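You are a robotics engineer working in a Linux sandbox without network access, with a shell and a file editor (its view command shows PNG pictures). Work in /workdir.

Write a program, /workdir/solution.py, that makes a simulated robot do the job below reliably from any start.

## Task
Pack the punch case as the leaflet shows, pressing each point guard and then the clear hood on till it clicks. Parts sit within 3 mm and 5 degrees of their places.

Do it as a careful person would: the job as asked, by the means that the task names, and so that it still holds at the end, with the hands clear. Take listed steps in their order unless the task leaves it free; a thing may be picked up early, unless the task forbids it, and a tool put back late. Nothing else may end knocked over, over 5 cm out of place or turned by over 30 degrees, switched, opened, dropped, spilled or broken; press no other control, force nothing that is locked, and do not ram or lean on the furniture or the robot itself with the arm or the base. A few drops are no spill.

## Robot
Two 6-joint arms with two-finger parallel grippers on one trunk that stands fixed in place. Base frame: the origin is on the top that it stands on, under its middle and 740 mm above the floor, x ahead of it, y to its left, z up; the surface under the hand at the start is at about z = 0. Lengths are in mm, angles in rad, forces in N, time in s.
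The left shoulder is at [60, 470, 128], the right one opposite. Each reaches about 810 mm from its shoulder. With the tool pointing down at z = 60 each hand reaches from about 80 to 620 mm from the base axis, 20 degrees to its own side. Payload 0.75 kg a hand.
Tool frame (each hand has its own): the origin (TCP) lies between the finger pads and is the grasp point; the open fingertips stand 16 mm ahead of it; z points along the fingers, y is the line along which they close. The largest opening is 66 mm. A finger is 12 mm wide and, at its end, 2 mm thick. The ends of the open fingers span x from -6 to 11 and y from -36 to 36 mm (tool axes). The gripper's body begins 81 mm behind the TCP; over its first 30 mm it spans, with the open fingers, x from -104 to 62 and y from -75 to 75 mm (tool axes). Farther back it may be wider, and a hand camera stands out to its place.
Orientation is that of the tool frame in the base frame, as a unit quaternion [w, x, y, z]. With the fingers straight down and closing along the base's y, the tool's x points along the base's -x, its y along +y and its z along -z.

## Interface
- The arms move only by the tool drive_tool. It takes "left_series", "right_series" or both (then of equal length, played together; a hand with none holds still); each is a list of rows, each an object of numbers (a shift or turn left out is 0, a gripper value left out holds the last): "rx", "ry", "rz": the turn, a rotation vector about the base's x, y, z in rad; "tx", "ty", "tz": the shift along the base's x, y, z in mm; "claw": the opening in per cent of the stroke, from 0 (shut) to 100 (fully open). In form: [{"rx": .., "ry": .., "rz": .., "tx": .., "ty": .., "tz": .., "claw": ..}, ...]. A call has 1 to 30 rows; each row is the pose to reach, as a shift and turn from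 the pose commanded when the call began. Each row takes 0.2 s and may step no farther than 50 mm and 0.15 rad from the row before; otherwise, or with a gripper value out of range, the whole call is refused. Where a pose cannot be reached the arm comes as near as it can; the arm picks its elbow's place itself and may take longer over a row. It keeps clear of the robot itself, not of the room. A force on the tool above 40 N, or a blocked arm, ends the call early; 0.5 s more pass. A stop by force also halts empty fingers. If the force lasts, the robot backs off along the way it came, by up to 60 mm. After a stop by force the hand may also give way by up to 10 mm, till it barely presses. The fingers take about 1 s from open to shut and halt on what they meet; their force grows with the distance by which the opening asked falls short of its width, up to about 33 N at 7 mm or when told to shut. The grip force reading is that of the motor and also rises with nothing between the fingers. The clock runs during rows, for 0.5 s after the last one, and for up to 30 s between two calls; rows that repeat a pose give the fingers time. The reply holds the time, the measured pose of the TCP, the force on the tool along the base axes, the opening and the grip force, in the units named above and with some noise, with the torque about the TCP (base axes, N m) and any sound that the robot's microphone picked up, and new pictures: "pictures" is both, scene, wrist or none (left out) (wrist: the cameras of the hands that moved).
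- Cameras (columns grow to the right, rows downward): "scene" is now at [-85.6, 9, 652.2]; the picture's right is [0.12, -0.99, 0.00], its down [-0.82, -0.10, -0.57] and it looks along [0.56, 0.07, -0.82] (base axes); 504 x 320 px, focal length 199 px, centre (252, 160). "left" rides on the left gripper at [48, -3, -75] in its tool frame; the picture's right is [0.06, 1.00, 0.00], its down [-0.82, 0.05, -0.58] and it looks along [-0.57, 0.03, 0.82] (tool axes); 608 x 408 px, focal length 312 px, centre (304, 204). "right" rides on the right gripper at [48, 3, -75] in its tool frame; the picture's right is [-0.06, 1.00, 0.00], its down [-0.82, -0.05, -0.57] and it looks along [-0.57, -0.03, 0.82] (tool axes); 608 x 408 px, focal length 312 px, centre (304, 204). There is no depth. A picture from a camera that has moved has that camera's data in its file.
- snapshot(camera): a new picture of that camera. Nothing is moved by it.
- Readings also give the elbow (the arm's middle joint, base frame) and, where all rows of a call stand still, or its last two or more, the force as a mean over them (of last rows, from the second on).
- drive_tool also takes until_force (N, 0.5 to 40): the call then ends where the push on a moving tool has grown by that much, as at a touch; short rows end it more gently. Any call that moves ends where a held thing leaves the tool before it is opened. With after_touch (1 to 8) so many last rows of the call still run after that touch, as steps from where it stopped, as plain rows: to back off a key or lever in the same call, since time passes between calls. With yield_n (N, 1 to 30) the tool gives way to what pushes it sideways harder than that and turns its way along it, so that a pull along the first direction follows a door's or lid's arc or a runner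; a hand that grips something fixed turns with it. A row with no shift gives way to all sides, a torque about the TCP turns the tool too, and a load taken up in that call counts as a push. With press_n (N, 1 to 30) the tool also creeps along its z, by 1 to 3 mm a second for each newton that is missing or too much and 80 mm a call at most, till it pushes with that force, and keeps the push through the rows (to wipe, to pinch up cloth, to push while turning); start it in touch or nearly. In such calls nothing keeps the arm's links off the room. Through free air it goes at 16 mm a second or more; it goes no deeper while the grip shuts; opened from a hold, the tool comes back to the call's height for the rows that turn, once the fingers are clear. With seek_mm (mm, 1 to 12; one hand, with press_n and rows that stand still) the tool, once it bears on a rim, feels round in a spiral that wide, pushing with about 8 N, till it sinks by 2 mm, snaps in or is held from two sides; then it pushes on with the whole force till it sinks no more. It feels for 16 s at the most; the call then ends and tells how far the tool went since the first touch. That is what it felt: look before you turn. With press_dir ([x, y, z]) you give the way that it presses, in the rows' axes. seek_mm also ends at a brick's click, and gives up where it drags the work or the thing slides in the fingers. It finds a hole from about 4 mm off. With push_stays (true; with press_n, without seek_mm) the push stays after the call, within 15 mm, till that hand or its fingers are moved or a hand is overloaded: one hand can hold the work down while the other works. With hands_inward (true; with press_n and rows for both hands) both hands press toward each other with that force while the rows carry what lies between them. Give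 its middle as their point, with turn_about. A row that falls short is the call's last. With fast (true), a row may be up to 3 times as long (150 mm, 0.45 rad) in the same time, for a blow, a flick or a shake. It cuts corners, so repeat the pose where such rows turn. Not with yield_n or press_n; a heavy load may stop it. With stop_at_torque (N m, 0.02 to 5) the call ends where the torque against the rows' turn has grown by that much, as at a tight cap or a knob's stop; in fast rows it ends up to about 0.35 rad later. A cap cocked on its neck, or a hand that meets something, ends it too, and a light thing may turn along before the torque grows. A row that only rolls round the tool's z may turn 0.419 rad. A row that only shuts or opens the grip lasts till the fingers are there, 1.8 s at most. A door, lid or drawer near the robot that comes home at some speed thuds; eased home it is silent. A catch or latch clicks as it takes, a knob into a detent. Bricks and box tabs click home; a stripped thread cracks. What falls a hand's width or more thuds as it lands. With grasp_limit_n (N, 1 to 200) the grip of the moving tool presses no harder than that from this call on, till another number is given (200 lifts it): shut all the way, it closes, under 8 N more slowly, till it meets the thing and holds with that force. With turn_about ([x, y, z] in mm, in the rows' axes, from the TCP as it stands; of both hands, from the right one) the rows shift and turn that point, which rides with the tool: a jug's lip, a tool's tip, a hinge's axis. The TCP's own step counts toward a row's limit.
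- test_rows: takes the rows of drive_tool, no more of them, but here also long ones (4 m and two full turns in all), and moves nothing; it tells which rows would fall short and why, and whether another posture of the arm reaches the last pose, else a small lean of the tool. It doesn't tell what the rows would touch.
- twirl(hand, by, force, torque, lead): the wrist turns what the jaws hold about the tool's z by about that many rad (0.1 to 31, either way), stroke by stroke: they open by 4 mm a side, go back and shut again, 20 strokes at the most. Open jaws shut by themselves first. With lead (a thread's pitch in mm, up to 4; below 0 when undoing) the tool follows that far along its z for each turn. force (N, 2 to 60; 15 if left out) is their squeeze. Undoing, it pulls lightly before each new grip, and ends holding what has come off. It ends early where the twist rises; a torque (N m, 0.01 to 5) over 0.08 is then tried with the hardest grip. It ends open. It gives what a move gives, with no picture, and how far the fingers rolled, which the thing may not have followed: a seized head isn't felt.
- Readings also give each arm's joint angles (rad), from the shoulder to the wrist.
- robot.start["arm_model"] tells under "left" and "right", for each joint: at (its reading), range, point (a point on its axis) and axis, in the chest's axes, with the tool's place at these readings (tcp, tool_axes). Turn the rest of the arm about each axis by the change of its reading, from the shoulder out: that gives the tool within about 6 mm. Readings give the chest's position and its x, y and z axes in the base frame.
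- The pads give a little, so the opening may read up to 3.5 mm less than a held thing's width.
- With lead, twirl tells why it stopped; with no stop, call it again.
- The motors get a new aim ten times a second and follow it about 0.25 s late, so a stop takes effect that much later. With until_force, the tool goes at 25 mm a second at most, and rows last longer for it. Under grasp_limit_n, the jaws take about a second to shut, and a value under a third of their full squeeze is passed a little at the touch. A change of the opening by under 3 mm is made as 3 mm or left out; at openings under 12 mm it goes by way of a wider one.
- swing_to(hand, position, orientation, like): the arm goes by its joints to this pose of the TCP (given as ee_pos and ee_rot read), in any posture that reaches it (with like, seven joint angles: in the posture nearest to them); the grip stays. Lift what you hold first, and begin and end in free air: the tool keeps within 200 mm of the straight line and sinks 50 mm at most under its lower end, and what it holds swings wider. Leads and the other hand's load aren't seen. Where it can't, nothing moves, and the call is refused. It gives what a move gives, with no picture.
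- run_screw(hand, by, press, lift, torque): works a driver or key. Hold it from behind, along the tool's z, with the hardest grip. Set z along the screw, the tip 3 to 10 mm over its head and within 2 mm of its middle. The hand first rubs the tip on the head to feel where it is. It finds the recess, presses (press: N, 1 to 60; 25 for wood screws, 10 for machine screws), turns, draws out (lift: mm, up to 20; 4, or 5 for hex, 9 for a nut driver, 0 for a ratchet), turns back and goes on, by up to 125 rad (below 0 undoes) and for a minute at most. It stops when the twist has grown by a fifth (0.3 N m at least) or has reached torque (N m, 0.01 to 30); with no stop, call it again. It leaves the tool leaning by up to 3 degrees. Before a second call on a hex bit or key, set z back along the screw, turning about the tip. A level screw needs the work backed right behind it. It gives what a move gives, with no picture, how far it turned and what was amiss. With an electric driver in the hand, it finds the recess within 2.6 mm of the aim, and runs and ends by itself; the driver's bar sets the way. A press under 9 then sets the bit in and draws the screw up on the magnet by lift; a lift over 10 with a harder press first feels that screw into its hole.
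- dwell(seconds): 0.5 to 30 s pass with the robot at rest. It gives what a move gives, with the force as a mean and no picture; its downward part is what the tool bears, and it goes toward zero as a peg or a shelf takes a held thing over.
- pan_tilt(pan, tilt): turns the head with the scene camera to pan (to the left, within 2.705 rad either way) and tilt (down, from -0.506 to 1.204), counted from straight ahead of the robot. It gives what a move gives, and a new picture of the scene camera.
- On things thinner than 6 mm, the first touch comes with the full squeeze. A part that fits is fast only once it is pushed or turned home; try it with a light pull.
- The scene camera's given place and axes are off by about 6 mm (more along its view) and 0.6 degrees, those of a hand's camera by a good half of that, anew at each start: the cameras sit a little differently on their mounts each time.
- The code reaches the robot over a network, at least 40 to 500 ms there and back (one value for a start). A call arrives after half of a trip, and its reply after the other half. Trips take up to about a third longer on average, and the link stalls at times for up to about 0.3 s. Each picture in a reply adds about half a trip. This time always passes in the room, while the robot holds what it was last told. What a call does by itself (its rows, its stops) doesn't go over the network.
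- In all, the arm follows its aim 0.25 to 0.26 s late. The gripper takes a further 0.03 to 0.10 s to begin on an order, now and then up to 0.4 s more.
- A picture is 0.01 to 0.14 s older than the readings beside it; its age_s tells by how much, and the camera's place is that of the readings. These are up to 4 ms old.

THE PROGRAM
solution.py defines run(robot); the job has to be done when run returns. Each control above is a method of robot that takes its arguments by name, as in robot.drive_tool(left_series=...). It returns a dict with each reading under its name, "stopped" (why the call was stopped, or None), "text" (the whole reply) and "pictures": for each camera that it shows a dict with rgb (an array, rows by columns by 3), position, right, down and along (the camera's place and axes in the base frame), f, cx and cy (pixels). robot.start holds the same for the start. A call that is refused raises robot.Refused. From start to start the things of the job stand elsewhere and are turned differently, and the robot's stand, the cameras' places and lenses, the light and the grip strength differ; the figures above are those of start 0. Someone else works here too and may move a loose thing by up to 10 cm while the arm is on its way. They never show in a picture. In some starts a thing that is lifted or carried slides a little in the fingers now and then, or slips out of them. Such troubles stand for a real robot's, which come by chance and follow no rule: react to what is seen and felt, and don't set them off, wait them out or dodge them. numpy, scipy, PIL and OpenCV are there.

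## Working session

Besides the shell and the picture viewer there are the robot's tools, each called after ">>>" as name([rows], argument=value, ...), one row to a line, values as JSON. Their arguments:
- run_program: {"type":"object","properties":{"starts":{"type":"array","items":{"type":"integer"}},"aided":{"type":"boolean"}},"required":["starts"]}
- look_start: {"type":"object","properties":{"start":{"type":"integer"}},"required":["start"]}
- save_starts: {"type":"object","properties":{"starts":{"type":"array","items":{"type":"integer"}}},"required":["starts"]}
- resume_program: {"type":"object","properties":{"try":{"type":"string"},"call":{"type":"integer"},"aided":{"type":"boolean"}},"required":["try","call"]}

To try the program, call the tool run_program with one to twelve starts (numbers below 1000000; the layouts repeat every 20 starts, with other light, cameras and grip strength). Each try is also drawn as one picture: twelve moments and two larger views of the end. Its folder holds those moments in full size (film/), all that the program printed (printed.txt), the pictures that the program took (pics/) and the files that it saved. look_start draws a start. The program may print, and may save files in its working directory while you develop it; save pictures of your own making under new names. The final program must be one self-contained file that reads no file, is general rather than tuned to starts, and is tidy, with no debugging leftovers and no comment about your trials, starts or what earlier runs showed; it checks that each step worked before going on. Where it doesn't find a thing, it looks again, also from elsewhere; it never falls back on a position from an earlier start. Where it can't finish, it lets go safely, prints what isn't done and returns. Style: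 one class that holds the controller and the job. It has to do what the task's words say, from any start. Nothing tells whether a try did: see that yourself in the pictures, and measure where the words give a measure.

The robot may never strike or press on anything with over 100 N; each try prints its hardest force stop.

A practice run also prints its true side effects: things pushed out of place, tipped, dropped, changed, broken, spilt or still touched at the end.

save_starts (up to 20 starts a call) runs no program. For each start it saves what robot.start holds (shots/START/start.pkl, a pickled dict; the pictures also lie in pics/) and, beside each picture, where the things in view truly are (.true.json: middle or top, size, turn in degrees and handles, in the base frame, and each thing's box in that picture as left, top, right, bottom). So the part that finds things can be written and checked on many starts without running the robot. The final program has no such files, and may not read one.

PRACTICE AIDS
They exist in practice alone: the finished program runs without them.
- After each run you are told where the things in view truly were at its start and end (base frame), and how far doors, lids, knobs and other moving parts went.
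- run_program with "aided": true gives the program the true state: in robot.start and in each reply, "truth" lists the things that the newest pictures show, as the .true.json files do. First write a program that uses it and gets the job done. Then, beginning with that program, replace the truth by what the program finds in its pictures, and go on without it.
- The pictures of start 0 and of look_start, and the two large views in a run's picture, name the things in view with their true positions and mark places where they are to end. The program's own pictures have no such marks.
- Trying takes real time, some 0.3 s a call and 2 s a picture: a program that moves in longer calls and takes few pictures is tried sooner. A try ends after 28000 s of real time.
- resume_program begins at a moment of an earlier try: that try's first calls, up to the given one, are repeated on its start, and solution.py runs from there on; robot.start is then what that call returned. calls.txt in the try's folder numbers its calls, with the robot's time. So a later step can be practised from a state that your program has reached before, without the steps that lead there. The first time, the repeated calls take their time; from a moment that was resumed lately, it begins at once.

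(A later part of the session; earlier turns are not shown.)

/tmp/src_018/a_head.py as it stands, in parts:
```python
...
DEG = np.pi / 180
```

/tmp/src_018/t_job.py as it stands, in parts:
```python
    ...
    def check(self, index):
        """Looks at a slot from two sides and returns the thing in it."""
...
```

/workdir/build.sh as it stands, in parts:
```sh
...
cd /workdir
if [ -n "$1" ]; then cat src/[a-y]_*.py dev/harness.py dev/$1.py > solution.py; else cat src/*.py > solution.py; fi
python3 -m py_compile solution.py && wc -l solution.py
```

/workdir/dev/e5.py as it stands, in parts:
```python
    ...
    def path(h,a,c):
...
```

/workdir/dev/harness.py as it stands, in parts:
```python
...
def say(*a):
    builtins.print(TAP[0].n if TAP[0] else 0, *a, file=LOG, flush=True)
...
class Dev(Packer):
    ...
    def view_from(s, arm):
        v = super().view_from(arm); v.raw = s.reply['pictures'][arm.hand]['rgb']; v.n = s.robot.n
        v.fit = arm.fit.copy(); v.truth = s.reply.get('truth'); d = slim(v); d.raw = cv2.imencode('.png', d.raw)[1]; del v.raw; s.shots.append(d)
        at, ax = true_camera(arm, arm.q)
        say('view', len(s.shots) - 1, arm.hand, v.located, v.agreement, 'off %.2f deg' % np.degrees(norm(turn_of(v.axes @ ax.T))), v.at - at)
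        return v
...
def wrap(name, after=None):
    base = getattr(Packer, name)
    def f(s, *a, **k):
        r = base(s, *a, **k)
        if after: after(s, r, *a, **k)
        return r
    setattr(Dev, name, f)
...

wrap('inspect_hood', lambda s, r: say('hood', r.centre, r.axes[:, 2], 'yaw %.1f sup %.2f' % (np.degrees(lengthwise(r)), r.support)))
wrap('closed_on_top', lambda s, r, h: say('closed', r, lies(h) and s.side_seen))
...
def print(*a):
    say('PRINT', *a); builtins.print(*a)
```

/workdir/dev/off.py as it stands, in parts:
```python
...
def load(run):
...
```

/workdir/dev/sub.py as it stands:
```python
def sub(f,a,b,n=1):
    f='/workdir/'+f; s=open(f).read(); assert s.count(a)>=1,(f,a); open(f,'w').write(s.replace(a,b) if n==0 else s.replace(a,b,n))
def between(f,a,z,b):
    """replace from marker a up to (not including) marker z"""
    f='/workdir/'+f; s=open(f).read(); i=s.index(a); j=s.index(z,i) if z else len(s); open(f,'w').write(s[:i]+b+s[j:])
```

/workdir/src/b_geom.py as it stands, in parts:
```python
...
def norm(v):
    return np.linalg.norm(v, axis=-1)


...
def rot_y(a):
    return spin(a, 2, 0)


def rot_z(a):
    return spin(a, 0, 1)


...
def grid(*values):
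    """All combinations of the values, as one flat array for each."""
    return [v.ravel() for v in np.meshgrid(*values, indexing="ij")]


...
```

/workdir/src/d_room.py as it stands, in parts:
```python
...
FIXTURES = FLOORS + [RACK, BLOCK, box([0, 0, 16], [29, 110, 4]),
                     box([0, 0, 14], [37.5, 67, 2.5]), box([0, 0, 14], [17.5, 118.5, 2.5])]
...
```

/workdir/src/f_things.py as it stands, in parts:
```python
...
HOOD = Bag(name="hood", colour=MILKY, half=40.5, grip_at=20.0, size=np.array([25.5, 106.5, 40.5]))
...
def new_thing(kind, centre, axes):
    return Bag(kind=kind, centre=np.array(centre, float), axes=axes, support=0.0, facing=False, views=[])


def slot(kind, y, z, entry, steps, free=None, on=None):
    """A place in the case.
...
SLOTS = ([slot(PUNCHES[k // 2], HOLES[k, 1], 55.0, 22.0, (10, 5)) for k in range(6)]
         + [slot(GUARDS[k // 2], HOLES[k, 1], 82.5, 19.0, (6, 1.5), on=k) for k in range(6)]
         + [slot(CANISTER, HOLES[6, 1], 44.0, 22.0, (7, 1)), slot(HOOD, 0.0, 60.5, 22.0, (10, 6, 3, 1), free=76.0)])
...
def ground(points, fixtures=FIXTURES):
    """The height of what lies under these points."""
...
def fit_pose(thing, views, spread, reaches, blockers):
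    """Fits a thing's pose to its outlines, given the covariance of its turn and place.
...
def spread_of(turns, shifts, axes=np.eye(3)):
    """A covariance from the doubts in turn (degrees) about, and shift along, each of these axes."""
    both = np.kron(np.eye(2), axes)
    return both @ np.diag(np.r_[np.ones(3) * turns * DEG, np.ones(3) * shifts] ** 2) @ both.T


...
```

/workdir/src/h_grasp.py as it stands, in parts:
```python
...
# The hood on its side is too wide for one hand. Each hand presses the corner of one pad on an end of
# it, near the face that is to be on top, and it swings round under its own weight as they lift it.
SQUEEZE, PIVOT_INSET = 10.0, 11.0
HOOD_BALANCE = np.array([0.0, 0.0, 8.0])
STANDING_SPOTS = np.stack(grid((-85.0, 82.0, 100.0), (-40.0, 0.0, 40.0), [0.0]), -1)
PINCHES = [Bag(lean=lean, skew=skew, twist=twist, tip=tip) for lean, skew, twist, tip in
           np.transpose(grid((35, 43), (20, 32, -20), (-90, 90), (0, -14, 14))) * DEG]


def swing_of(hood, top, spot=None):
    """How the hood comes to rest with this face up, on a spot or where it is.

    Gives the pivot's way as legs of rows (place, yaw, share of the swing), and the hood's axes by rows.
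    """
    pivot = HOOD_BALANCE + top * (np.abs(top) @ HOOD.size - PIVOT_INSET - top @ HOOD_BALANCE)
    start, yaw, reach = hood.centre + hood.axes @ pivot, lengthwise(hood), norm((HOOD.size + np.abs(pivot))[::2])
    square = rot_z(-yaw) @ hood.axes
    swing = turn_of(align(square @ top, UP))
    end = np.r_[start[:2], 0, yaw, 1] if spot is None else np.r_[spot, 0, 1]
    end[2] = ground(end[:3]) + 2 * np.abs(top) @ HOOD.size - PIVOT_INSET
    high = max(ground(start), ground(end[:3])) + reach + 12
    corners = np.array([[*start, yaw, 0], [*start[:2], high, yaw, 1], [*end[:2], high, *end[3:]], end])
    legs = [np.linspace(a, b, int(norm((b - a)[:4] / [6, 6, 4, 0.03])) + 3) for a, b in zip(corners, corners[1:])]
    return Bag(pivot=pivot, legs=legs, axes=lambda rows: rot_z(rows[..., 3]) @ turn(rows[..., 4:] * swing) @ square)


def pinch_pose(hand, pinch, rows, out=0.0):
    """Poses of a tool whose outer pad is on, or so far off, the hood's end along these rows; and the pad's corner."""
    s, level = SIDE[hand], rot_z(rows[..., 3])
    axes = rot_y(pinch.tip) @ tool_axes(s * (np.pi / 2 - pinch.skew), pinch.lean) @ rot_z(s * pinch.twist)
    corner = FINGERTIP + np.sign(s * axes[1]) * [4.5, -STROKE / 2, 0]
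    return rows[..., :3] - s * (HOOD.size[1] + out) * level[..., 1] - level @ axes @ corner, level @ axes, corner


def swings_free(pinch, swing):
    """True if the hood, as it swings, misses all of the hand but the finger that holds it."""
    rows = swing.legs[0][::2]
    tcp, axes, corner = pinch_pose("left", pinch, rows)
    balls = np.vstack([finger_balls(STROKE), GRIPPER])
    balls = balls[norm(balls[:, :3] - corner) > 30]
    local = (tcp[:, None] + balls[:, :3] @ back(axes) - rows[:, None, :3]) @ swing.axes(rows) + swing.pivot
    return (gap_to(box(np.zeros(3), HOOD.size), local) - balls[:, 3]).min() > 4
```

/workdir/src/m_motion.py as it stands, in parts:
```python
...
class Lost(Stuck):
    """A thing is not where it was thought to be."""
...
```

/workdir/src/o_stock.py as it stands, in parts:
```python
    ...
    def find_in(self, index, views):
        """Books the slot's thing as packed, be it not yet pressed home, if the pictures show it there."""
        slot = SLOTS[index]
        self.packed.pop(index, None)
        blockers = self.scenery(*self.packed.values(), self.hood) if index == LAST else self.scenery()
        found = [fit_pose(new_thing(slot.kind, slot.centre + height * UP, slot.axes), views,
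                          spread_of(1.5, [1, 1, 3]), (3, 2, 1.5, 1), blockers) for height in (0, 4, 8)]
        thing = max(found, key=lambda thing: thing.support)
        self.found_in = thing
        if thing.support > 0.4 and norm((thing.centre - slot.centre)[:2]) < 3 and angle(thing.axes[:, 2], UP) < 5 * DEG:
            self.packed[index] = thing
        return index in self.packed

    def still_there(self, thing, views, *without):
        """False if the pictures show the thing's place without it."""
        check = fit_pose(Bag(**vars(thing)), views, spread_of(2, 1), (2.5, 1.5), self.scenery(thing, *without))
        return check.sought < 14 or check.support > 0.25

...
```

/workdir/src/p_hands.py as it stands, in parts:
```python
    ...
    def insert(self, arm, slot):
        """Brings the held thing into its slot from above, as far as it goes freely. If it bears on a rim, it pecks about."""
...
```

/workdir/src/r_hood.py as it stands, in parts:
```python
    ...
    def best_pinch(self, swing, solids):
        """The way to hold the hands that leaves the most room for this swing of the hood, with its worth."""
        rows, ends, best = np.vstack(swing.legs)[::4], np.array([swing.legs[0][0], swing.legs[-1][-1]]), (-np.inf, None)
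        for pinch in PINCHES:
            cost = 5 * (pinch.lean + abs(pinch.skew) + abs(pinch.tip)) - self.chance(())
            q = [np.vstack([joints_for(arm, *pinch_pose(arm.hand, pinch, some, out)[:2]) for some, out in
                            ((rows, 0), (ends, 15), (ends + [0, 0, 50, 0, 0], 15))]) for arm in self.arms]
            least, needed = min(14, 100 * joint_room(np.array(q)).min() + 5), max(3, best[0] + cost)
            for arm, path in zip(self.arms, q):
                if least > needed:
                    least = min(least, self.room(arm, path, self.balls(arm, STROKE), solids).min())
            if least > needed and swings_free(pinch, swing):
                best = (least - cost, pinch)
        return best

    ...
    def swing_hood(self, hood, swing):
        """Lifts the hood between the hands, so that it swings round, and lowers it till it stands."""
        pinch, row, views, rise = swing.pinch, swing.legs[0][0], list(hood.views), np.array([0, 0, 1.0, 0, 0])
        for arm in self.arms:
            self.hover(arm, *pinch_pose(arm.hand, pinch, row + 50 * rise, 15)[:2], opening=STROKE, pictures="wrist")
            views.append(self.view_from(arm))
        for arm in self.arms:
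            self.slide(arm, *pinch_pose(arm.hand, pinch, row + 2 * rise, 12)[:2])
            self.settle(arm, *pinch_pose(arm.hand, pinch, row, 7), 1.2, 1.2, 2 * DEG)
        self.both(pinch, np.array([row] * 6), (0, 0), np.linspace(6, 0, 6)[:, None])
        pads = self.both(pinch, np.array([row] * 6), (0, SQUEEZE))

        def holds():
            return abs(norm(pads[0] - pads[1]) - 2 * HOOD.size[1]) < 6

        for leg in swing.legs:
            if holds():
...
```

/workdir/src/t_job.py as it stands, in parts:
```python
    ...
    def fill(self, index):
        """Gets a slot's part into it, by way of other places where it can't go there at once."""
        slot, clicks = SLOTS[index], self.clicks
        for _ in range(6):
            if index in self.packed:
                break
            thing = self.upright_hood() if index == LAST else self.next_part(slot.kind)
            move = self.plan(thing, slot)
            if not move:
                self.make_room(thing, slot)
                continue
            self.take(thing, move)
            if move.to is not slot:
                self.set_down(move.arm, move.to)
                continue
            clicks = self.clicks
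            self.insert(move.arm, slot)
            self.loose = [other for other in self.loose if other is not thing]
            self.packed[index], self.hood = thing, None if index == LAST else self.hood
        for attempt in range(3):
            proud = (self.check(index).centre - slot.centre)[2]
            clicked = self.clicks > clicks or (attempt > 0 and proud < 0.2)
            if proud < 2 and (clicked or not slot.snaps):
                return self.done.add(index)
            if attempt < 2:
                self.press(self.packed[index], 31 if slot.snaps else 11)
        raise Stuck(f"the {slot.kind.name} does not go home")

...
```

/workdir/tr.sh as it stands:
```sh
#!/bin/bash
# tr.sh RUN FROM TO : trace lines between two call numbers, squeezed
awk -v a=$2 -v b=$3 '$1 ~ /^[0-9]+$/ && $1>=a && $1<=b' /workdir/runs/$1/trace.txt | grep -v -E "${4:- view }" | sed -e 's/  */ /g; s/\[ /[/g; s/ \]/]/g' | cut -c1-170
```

```bash
cd /workdir; ./tr.sh 027_start9 28 200 ' view |settle' | cut -c1-200
```

```text
29 IN 13 False [1. -0.26 4.24] tilt 2.2 sup 0.28/796
29 stock leaflet [266. 0. 136.] [0.5 -0. 0.9] 0.89
29 stock hood [95. 91. 36.] [1. -0. -0.] 0.87
29 === slot 13
33 hood [94.08 90.28 36.67] [1. -0.05 0.] yaw -2.7 sup 1.36
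38 side vote -34.69652821972567
38 closed True 34.69652821972567
38 SWING [0. 0. 29.5] [123.55 88.91 82. -0.05 1.] {'lean': 35, 'skew': 20, 'twist': 90, 'tip': 0}
49 both (0, 0) [123.55 88.91 36.7 -0.05 0.] [128.39 196.26 35.29] [118.96 -18.98 36.74] gap 215.4 [1.8, -1.1, 0.7] [-3.2, -6.3, -1.0]
50 both (0, 10.0) [123.55 88.91 36.7 -0.05 0.] [129.87 196.34 36.13] [120.55 -16.82 37.75] gap 213.4 [-0.8, 10.6, -0.1] [-2.4, -13.3, -1.6]
51 both (10.0, 10.0) [123.55 88.91 98.5 -0.05 1.] [130.33 196. 96.93] [118.21 -16.91 90.31] gap 213.4 [1.2, 10.0, -4.8] [-1.4, -10.7, -6.5]
52 both (10.0, 10.0) [123.55 88.91 98.5 -0.05 1.] [128.66 196.33 95.99] [119.45 -16.89 91.64] gap 213.5 [-0.7, 11.1, -4.9] [1.4, -6.0, -3.3]
53 both (10.0, 10.0) [123.55 88.91 82. -0.05 1.] [130.4 196.33 81.33] [122.16 -17.02 82.84] gap 213.5 [-0.7, 12.0, -0.5] [4.1, -3.5, 1.7]
54 both (10.0, 10.0) [123.55 88.91 78. -0.05 1.] [131.61 196.05 80.56] [122.7 -16.93 82.35] gap 213.2 [-0.4, 12.3, 3.8] [2.8, -10.5, 4.7]
55 both (10.0, 10.0) [123.55 88.91 74. -0.05 1.] [132.27 196.03 79.87] [122.98 -16.78 82.26] gap 213.0 [-2.1, 19.0, 10.3] [-1.4, -13.2, 7.7]
56 both (10.0, 0) [123.55 88.91 81.06 -0.05 1.] [129.41 196.5 80.48] [120.38 -18.19 80.99] gap 214.9 [0.0, 1.3, -2.4] [-0.7, -0.8, -0.3]
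57 both (0, 0) [123.55 88.91 81.06 -0.05 1.] [129.95 210.34 78.28] [117.29 -32.97 75.22] gap 243.7 [2.1, -2.6, -1.5] [-1.9, -0.9, -5.1]
67 hood [124.15 89.12 51.84] [-0. -0. 1.] yaw -1.8 sup 1.13
75 touch [124.15 89.12 92.34] 8 [123.24 90.07 85.97]
76 closed False False
76 SWING [-14.5 0. 8.] [100. 40. 52. 0. 1.] {'lean': 35, 'skew': 20, 'twist': 90, 'tip': 0}
83 both (0, 0) [138.65 88.67 43.85 -0.03 0.] [143.16 195.52 44.36] [135.62 -18.48 42.72] gap 214.1 [2.2, 2.5, 1.5] [0.5, -0.5, 1.1]
84 both (0, 10.0) [138.65 88.67 43.85 -0.03 0.] [142.54 195.32 44.73] [135.75 -17.76 43.37] gap 213.2 [-6.2, 14.7, -1.0] [-3.8, -15.9, -1.3]
85 both (10.0, 10.0) [138.65 88.67 86.87 -0.03 1.] [141.67 195.05 86.43] [135.78 -18.2 77.91] gap 213.5 [-3.2, 11.9, -5.8] [4.6, -2.9, -3.3]
86 both (10.0, 10.0) [100. 40. 86.87 0. 1.] [101.5 146.72 86.67] [100.52 -66.59 81.36] gap 213.4 [0.1, 12.3, -2.8] [-1.7, -13.4, -7.1]
87 both (10.0, 10.0) [100. 40. 52. 0. 1.] [105.25 146.35 61.64] [105.71 -66.4 60.7] gap 212.8 [-1.8, 18.4, 13.4] [0.5, -17.7, 10.5]
88 both (10.0, 0) [100. 40. 61.17 0. 1.] [100.92 146.83 61.48] [100.52 -66.94 60.02] gap 213.8 [5.9, -2.4, 1.6] [3.2, 2.0, -0.8]
89 both (0, 0) [100. 40. 61.17 0. 1.] [99.3 160.35 61.73] [99.62 -80.61 57.18] gap 241.0 [-0.5, -0.7, -0.7] [3.1, 4.7, 0.1]
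98 hood [91.42 39.83 36.61] [1. -0.01 -0.] yaw -0.6 sup 1.24
98 SWING [0. 0. 29.5] [120.91 39.52 82. -0.01 1.] {'lean': 35, 'skew': 20, 'twist': 90, 'tip': 0}
106 both (0, 0) [120.91 39.52 36.59 -0.01 0.] [122.62 146.86 36.49] [121.02 -67.46 36.77] gap 214.3 [-1.1, 0.1, -2.8] [1.6, 1.0, 0.5]
107 both (0, 10.0) [120.91 39.52 36.59 -0.01 0.] [122.56 145.91 37.45] [120.99 -67.17 36.89] gap 213.1 [-2.0, 12.7, 0.1] [0.0, -10.2, 0.6]
108 both (10.0, 10.0) [120.91 39.52 98.5 -0.01 1.] [124.37 146.92 97.02] [120.51 -66.18 95.55] gap 213.1 [1.6, 13.4, -4.9] [0.7, -7.8, -2.3]
109 both (10.0, 10.0) [120.91 39.52 98.5 -0.01 1.] [123.85 146.54 98.03] [121.06 -66.55 95.81] gap 213.1 [0.5, 10.4, -2.1] [5.9, -4.7, 0.9]
110 both (10.0, 10.0) [120.91 39.52 82. -0.01 1.] [124.69 146.67 85.31] [123.39 -66.63 86.13] gap 213.3 [-1.4, 14.5, 0.4] [-0.9, -14.4, -1.6]
111 both (10.0, 10.0) [120.91 39.52 78. -0.01 1.] [127.32 146.49 85.12] [125.13 -66.76 85.99] gap 213.3 [-2.2, 19.0, 4.3] [-5.3, -18.8, 1.3]
112 both (10.0, 0) [120.91 39.52 85.56 -0.01 1.] [123.17 147.28 85.32] [121.27 -66.71 85.85] gap 214.0 [1.3, 2.6, -1.0] [6.3, 5.5, 2.5]
113 both (0, 0) [120.91 39.52 85.56 -0.01 1.] [121.8 160.47 86.46] [119.17 -82.19 83.8] gap 242.7 [-0.8, -1.1, -0.4] [0.6, 2.5, -1.8]
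123 hood [98.18 40.62 52.03] [-0. 0. 1.] yaw -0.7 sup 1.02
128 touch [98.18 40.62 92.53] 8 [98.39 40.17 93.09]
129 closed True False
129 MOVE hood left w36 lean 0 wd 51 direct
136 grip 0 -> 50.8 32.7
137 grip 0 -> 50.8 33.1
138 hold n1 [0.59 0.39 0.25] d [0.1 0. 0.2] turn [-0.1 0.8 -0.] sup 0.78/28 open 50.8
139 hold n1 [0.49 0.3 0.16] d [0. -0. 0.3] turn [-0. 0.3 -0.] sup 0.65/26 open 50.8
143 hold n2 [0.6 0.64 0.6] d [-0.5 0.2 -1.9] turn [0.6 0.1 0.] sup 0.54/92 open 50.8
147 hold n2 [0.84 0.84 0.83] d [0. -0.2 0.7] turn [0.2 -0. 0.] sup 0.62/88 open 50.8
156 lower 11.0 foot [-0.66 0.59 36.1] tilt 0.6 F [-3.8, 8.3, -7.2]
160 sunk [0.22 -0.63 2.75] tilt 0.1 [3.6, -8.2, -0.3]
162 grip 62.0 -> 61.8 0.1
166 IN 13 True [-0.3 -0.7 -1.69] tilt 0.1 sup 0.71/135
172 touch [-0.34 -0.79 99.31] 1 [-1.3 -0.37 102.22]
173 tip [-0.43 -1.42 101.38] [0.7, 0.0, 4.7] lag [-1. 18. 8. 3. 2. -1.]
174 tip [-0.41 -1.27 101.18] [5.2, -16.3, 17.6] lag [-1. 29. 10. 3. 5. -1.]
175 tip [-0.5 -1.2 101.09] [0.2, 0.8, 14.3] lag [-1. 39. 16. 3. 5. -1.]
176 tip [-0.55 -0.92 100.78] [2.3, -7.7, 23.1] lag [-1. 49. 21. 3. 5. -0.]
177 TEXT heard: snap
177 tip [-0.47 -0.77 99.93] [2.9, -11.1, 29.4] lag [-1. 58. 25. 3. 6. 0.]
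178 tip [-0.35 -0.58 100.43] [0.2, 5.3, -4.7] lag [-1. 1. -5. 4. 6. 0.]
182 IN 13 True [0.06 -0.65 -2.7] tilt 0.7 sup 0.70/143
184 PRINT the case is packed
184 real 314 cpu 66
```

View /workdir/runs/026_start14/film.png

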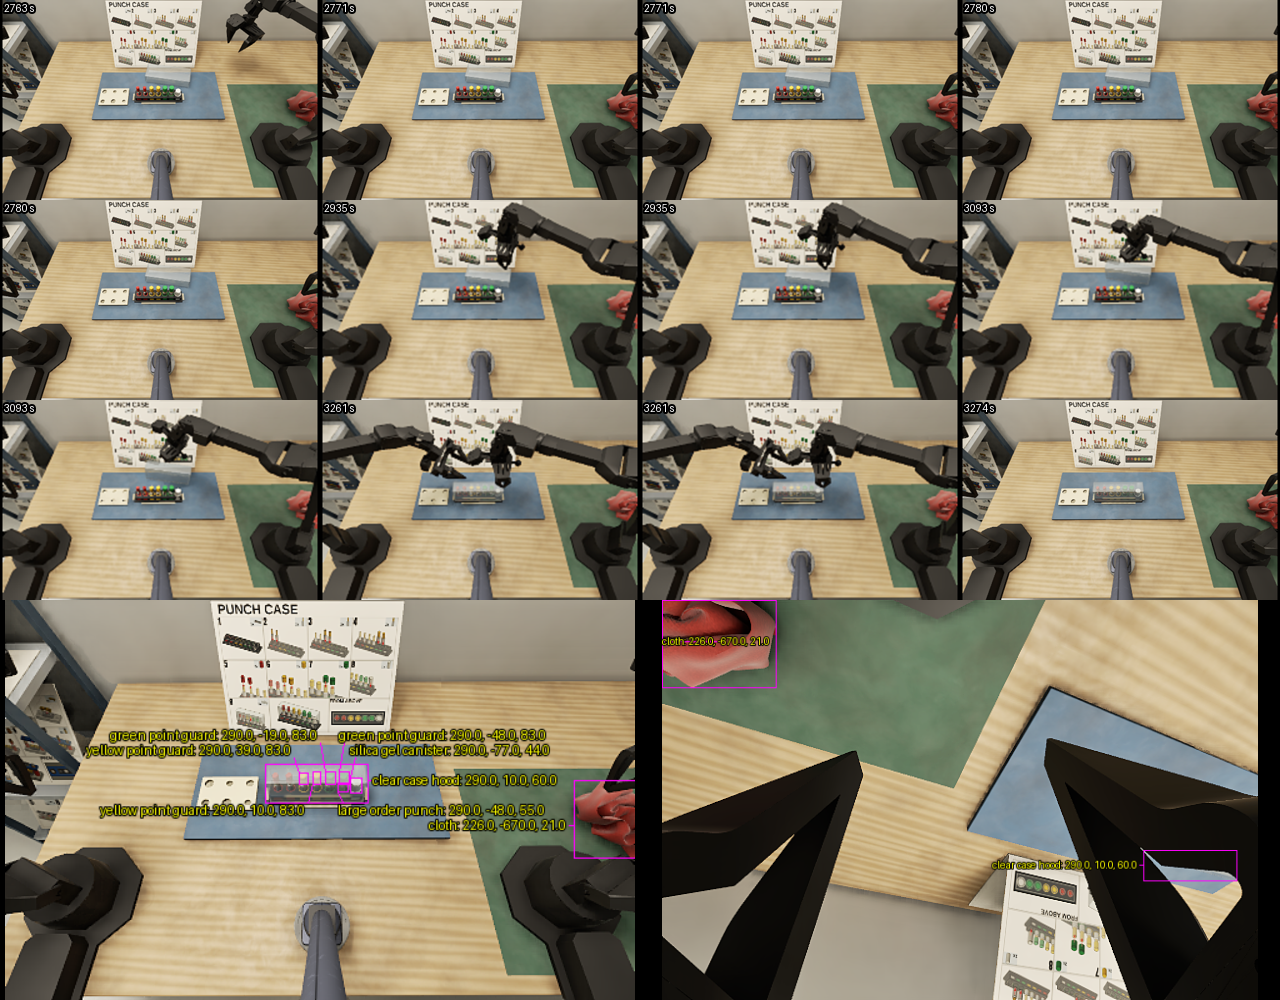

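```bash
cd /workdir; python3 - <<'E'
import sys; sys.path.insert(0,'dev')
from sub import *
f='src/h_grasp.py'
sub(f,'''# it, near the face that is to be on top, and it swings round under its own weight as they lift it.
SQUEEZE, PIVOT_INSET = 10.0, 11.0''','''# it, near the face that is to be on top, and it swings round under its own weight as they lift it.
# Friction holds it short of hanging straight, so the hands then roll on a little.
SQUEEZE, PIVOT_INSET, ROLL_ON = 9.5, 10.0, 22 * DEG''')
sub(f,'(place, yaw, share of the swing)',"(place, yaw, share of the swing, roll of the hands)")
between(f,'    end = np.r_[start[:2], 0, yaw, 1] if','    return Bag(pivot=pivot','''    roll = np.sign(swing[1]) * ROLL_ON / 2
    end = np.r_[start[:2], 0, yaw, 1, roll] if spot is None else np.r_[spot, 0, 1, roll]
    end[2] = ground(end[:3]) + 2 * np.abs(top) @ HOOD.size - PIVOT_INSET
    high = max(ground(start), ground(end[:3])) + reach + 12
    corners = np.array([[*start, yaw, 0, -roll], [*start[:2], high, yaw, 1, -roll], [*end[:2], high, *end[3:]], end])
    legs = [np.linspace(a, b, int(norm((b - a) / [6, 6, 4, 0.03, 1, 0.04])) + 3) for a, b in zip(corners, corners[1:])]
''')
sub(f,'rows[..., 4:] * swing','rows[..., 4:5] * swing')
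sub(f,'''    return rows[..., :3] - s * (HOOD.size[1] + out) * level[..., 1] - level @ axes @ corner, level @ axes, corner''','''    axes = level @ rot_y(rows[..., 5]) @ axes
    return rows[..., :3] - s * (HOOD.size[1] + out) * level[..., 1] - axes @ corner, axes, corner''')
sub(f,"    rows = swing.legs[0][::2]\n","    rows = np.vstack(swing.legs[:2])[::2]\n")
sub(f,"(0, -14, 14)","(0, -12, 12, -22)")
sub(f,"HOOD_BALANCE = np.array([0.0, 0.0, 8.0])","HOOD_BALANCE, RISE = np.array([0.0, 0.0, 8.0]), np.eye(6)[2]")
f='src/r_hood.py'
sub(f,"ends + [0, 0, 50, 0, 0]","ends + 50 * RISE")
sub(f,"pinch, row, views, rise = swing.pinch, swing.legs[0][0], list(hood.views), np.array([0, 0, 1.0, 0, 0])","pinch, row, views = swing.pinch, swing.legs[0][0], []")
s=open(f).read().replace('* rise','* RISE'); open(f,'w').write(s)
sub(f,'''            views.append(self.view_from(arm))
''','''            views.append(self.view_from(arm))
        if not self.still_there(hood, views):
            raise Lost("the hood is not where it was")
''')
f='src/t_job.py'
sub(f,"        slot, clicks = SLOTS[index], self.clicks\n","        slot = SLOTS[index]\n")
sub(f,"            clicks = self.clicks\n","            self.clicks = 0\n")
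sub(f,'''            clicked = self.clicks > clicks or (attempt > 0 and proud < 0.2)
            if proud < 2 and (clicked or not slot.snaps):
                return self.done.add(index)
''','''            if proud < 2 and (self.clicks or not slot.snaps or (attempt == 2 and proud < 0.3)):
                self.clicks = 0
                return self.done.add(index)
''')
sub(f,"31 if slot.snaps else 11","36 if slot.snaps else 11")
sub('dev/harness.py',"wrap('inspect_hood'","def _still(s, r, thing, views, *w):\n    if not r or thing.kind is HOOD: say('still', thing.kind.name, r, len(views), '%.2f/%d' % s.still_seen)\nwrap('still_there', _still)\nwrap('inspect_hood'")
sub('src/o_stock.py',"        return check.sought < 14","        self.still_seen = (check.support, check.sought)\n        return check.sought < 14")
E
python3 dev/t49.py; cat > dev/t71.py <<'E'
from ov import *
for run,ns,c,yaw in (('026_start14',range(39,43),[108.05,-44.75,37.19],-9.5),('027_start9',range(39,45),[94.08,90.28,36.67],-2.7),('027_start9',range(99,102),[91.42,39.83,36.61],-.6)):
    R=load(run); vs=[v for v in R.shots if v.n in ns]
    for d in ((0,0,0),(8,0,0),(0,12,0),(30,10,0),(-20,40,0),(10,-70,0)):
        t=fit_pose(new_thing(HOOD,np.add(c,d),rot_z(yaw*DEG)@rot_y(np.pi/2)),vs,spread_of(2,1),(2.5,1.5),FIXTURES)
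        print(run,len(vs),d,'%.2f/%d'%(t.support,t.sought),(t.centre-c).round(1))
E
python3 dev/t71.py
```

```text
5 0  | [100  40  52] [35, 20, -90, 0] => left w35 True 1s
5 1  | [92 22 52] [35, -20, 90, 0] | [90 40 38] [35, -20, 90, 0] | [82 40 52] [35, 20, -90, 12] => left w35 True 3s
6 0  | [82 40 52] [35, 32, -90, 0] => left w35 True 1s
6 1  | [100  40  52] [35, -20, 90, 0] | [93 40 38] [35, -20, 90, 0] | [82 40 52] [43, -20, 90, 0] => left w35 True 3s
7 0  | [103 122  52] [35, -20, 90, 0] => left w35 True 1s
7 1  | [100  40  52] [35, 20, -90, 0] | [92 40 38] [35, -20, 90, 0] | [82 40 52] [43, -20, 90, 0] => left w35 True 3s
9 0  | [82 40 52] [35, -20, 90, 12] => left w36 True 1s
9 1  | [119  77  52] [35, 20, -90, 12] | [108  40  38] [35, -20, 90, 0] | [77 40 52] [35, -20, 90, 0] => left w36 True 3s
11 0  | [82 40 52] [35, -20, 90, 12] => left w35 True 1s
11 1  | [117 106  52] [35, 20, 90, 0] | [108  40  38] [35, -20, 90, 0] | [77 40 52] [35, -20, 90, 0] => left w35 True 3s
14 0  | [ 75 -51  52] [35, -20, 90, 0] => right w35 True 1s
14 1  | [100 -40  52] [35, 20, -90, 0] | [ 92 -40  38] [35, -20, 90, 0] | [ 82 -40  52] [43, -20, 90, 0] => right w34 True 3s
15 0 no room to take the hood by its ends 0s
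15 1  | [100 -40  52] [35, -20, 90, 0] | [ 93 -40  38] [35, -20, 90, 0] | [ 82 -40  52] [43, -20, 90, 0] => right w33 True 3s
17 0  | [100  40  52] [35, 20, -90, 0] => left w33 True 1s
17 1  | [94 74 52] [35, -20, 90, 0] | [90 40 38] [35, -20, 90, 0] | [82 40 52] [35, 20, -90, 12] => left w34 True 3s
19 0  | [106  43  52] [35, -20, 90, 0] => left w31 True 1s
19 1  | [100  40  52] [35, 20, -90, 0] | [92 40 38] [35, -20, 90, 0] | [82 40 52] [43, -20, 90, 0] => left w32 True 3s
026_start14 2 (0, 0, 0) 0.41/146 [ 0.4  0.  -0.6]
026_start14 2 (8, 0, 0) 0.15/136 [ 8.2 -0.1 -0.4]
026_start14 2 (0, 12, 0) 0.35/147 [ 0.6 12.  -0.2]
026_start14 2 (30, 10, 0) 0.12/137 [30.1 10.3 -0. ]
026_start14 2 (-20, 40, 0) 0.06/175 [-20.2  39.9   0.3]
026_start14 2 (10, -70, 0) 0.07/135 [ 10.3 -70.1   0.2]
027_start9 2 (0, 0, 0) 0.76/48 [-0.5 -0.  -0.5]
027_start9 2 (8, 0, 0) 0.34/56 [ 8.3 -0.1  0.1]
027_start9 2 (0, 12, 0) 0.41/48 [-0.2 12.  -0.1]
027_start9 2 (30, 10, 0) 0.14/72 [29.9 10.3 -0.1]
027_start9 2 (-20, 40, 0) 0.00/14 [-20.  40.   0.]
027_start9 2 (10, -70, 0) 0.23/32 [ 10.1 -70.    0. ]
027_start9 2 (0, 0, 0) 0.79/42 [-0.6  0.  -0.2]
027_start9 2 (8, 0, 0) 0.28/55 [ 8.2 -0.1  0.2]
027_start9 2 (0, 12, 0) 0.41/47 [-0.4 12.  -0.2]
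027_start9 2 (30, 10, 0) 0.09/71 [30.5 10.1  0.4]
027_start9 2 (-20, 40, 0) 0.00/13 [-20.  40.   0.]
027_start9 2 (10, -70, 0) 0.14/27 [  9.8 -69.9  -0.1]
```

```bash
cd /workdir; python3 - <<'E'
import sys; sys.path.insert(0,'dev')
from sub import *
f='src/h_grasp.py'
sub(f,"SQUEEZE, PIVOT_INSET, ROLL_ON = 9.5, 10.0, 22 * DEG","SQUEEZE, PIVOT_INSET = 9.5, 10.0")
sub(f,"    roll = np.sign(swing[1]) * ROLL_ON / 2\n","    roll = np.sign(swing[1]) / 2\n")
sub(f,"roll of the hands)","share of the hands' roll)")
sub(f,"[6, 6, 4, 0.03, 1, 0.04]","[6, 6, 4, 0.03, 1, 0.1]")
sub(f,"rot_y(rows[..., 5])","rot_y(pinch.roll * rows[..., 5])")
between(f,"PINCHES = [","\n\ndef swing_of","""PINCHES = [Bag(roll=roll, lean=lean, skew=skew, twist=twist, tip=tip) for roll, lean, skew, twist, tip in
           np.transpose(grid((22, 12), (35, 43), (20, 32, -20), (-90, 90), (0, -7, 7, -14, 14, -22))) * DEG]
""")
sub(f,"(-85.0, 82.0, 100.0)","(-85.0, 82.0, 100.0, 116.0)")
sub('src/r_hood.py',"cost = 5 * (pinch.lean + abs(pinch.skew) + abs(pinch.tip))","cost = 5 * (pinch.lean + abs(pinch.skew) + abs(pinch.tip)) - 30 * pinch.roll")
E
python3 dev/t49.py
```

```text
5 0  | [116  40  52] [22, 35, 20, -90, 0] => left w34 True 2s
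5 1  | [92 22 52] [22, 35, -20, 90, 0] | [90 40 38] [22, 35, -20, 90, 0] | [82 40 52] [22, 35, -20, 90, 7] => left w35 True 6s
6 0  | [82 40 52] [22, 35, 32, -90, 0] => left w35 True 2s
6 1  | [100  40  52] [22, 35, -20, 90, 0] | [93 40 38] [22, 35, -20, 90, 0] | [82 40 52] [22, 35, -20, 90, 7] => left w35 True 7s
7 0  | [103 122  52] [22, 35, -20, 90, 0] => left w35 True 2s
7 1  | [116  40  52] [22, 35, 20, -90, 0] | [108  40  38] [22, 35, -20, 90, 0] | [78 40 52] [22, 35, -20, 90, 0] => left w35 True 7s
9 0  | [82 40 52] [22, 35, -20, 90, 7] => left w36 True 2s
9 1  | [119  77  52] [22, 35, 20, -90, 7] | [108  40  38] [22, 35, -20, 90, 0] | [77 40 52] [22, 35, -20, 90, 0] => left w36 True 7s
11 0  | [82 40 52] [22, 35, -20, 90, 7] => left w35 True 3s
11 1  | [117 106  52] [22, 35, 20, 90, 0] | [110 107  38] [22, 35, -20, 90, -7] | [ 80 107  52] [22, 35, -20, 90, 0] => left w35 True 7s
14 0  | [ 75 -51  52] [22, 35, -20, 90, 0] => right w35 True 2s
14 1  | [116 -40  52] [22, 35, 20, -90, 0] | [108 -40  38] [22, 35, -20, 90, 0] | [ 78 -40  52] [22, 35, -20, 90, 0] => right w34 True 6s
15 0  | [116 -40  52] [12, 35, 20, -90, -7] => right w31 True 2s
15 1  | [100 -40  52] [22, 35, -20, 90, 0] | [ 93 -40  38] [22, 35, -20, 90, 0] | [ 82 -40  52] [22, 35, 20, -90, 7] => right w33 True 6s
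17 0  | [116  40  52] [22, 35, 20, -90, 0] => left w32 True 2s
17 1  | [94 74 52] [22, 35, -20, 90, 0] | [90 40 38] [22, 35, -20, 90, 0] | [82 40 52] [22, 35, -20, 90, 7] => left w34 True 6s
19 0  | [106  43  52] [22, 35, -20, 90, 0] => left w31 True 2s
19 1  | [116  40  52] [22, 35, 20, -90, 0] | [108  40  38] [22, 35, -20, 90, 0] | [78 40 52] [22, 35, -20, 90, 0] => left w32 True 6s
```

```bash
cd /workdir; ls; wc -l src/*; cat build.sh
```

```text
__pycache__
build.sh
dev
pics
runs
shots
solution.py
src
start0
tr.sh
truth.txt
v
    17 src/a_head.py
   245 src/b_geom.py
   280 src/c_view.py
   118 src/d_room.py
    33 src/e_colour.py
   274 src/f_things.py
   218 src/g_find.py
   121 src/h_grasp.py
   247 src/m_motion.py
   112 src/n_look.py
    90 src/o_stock.py
   281 src/p_hands.py
   114 src/r_hood.py
   136 src/t_job.py
     4 src/z_run.py
  2290 total
#!/bin/bash
# build.sh [experiment]: with an experiment, the development harness is added
cd /workdir
if [ -n "$1" ]; then cat src/[a-y]_*.py dev/harness.py dev/$1.py > solution.py; else cat src/*.py > solution.py; fi
python3 -m py_compile solution.py && wc -l solution.py
```

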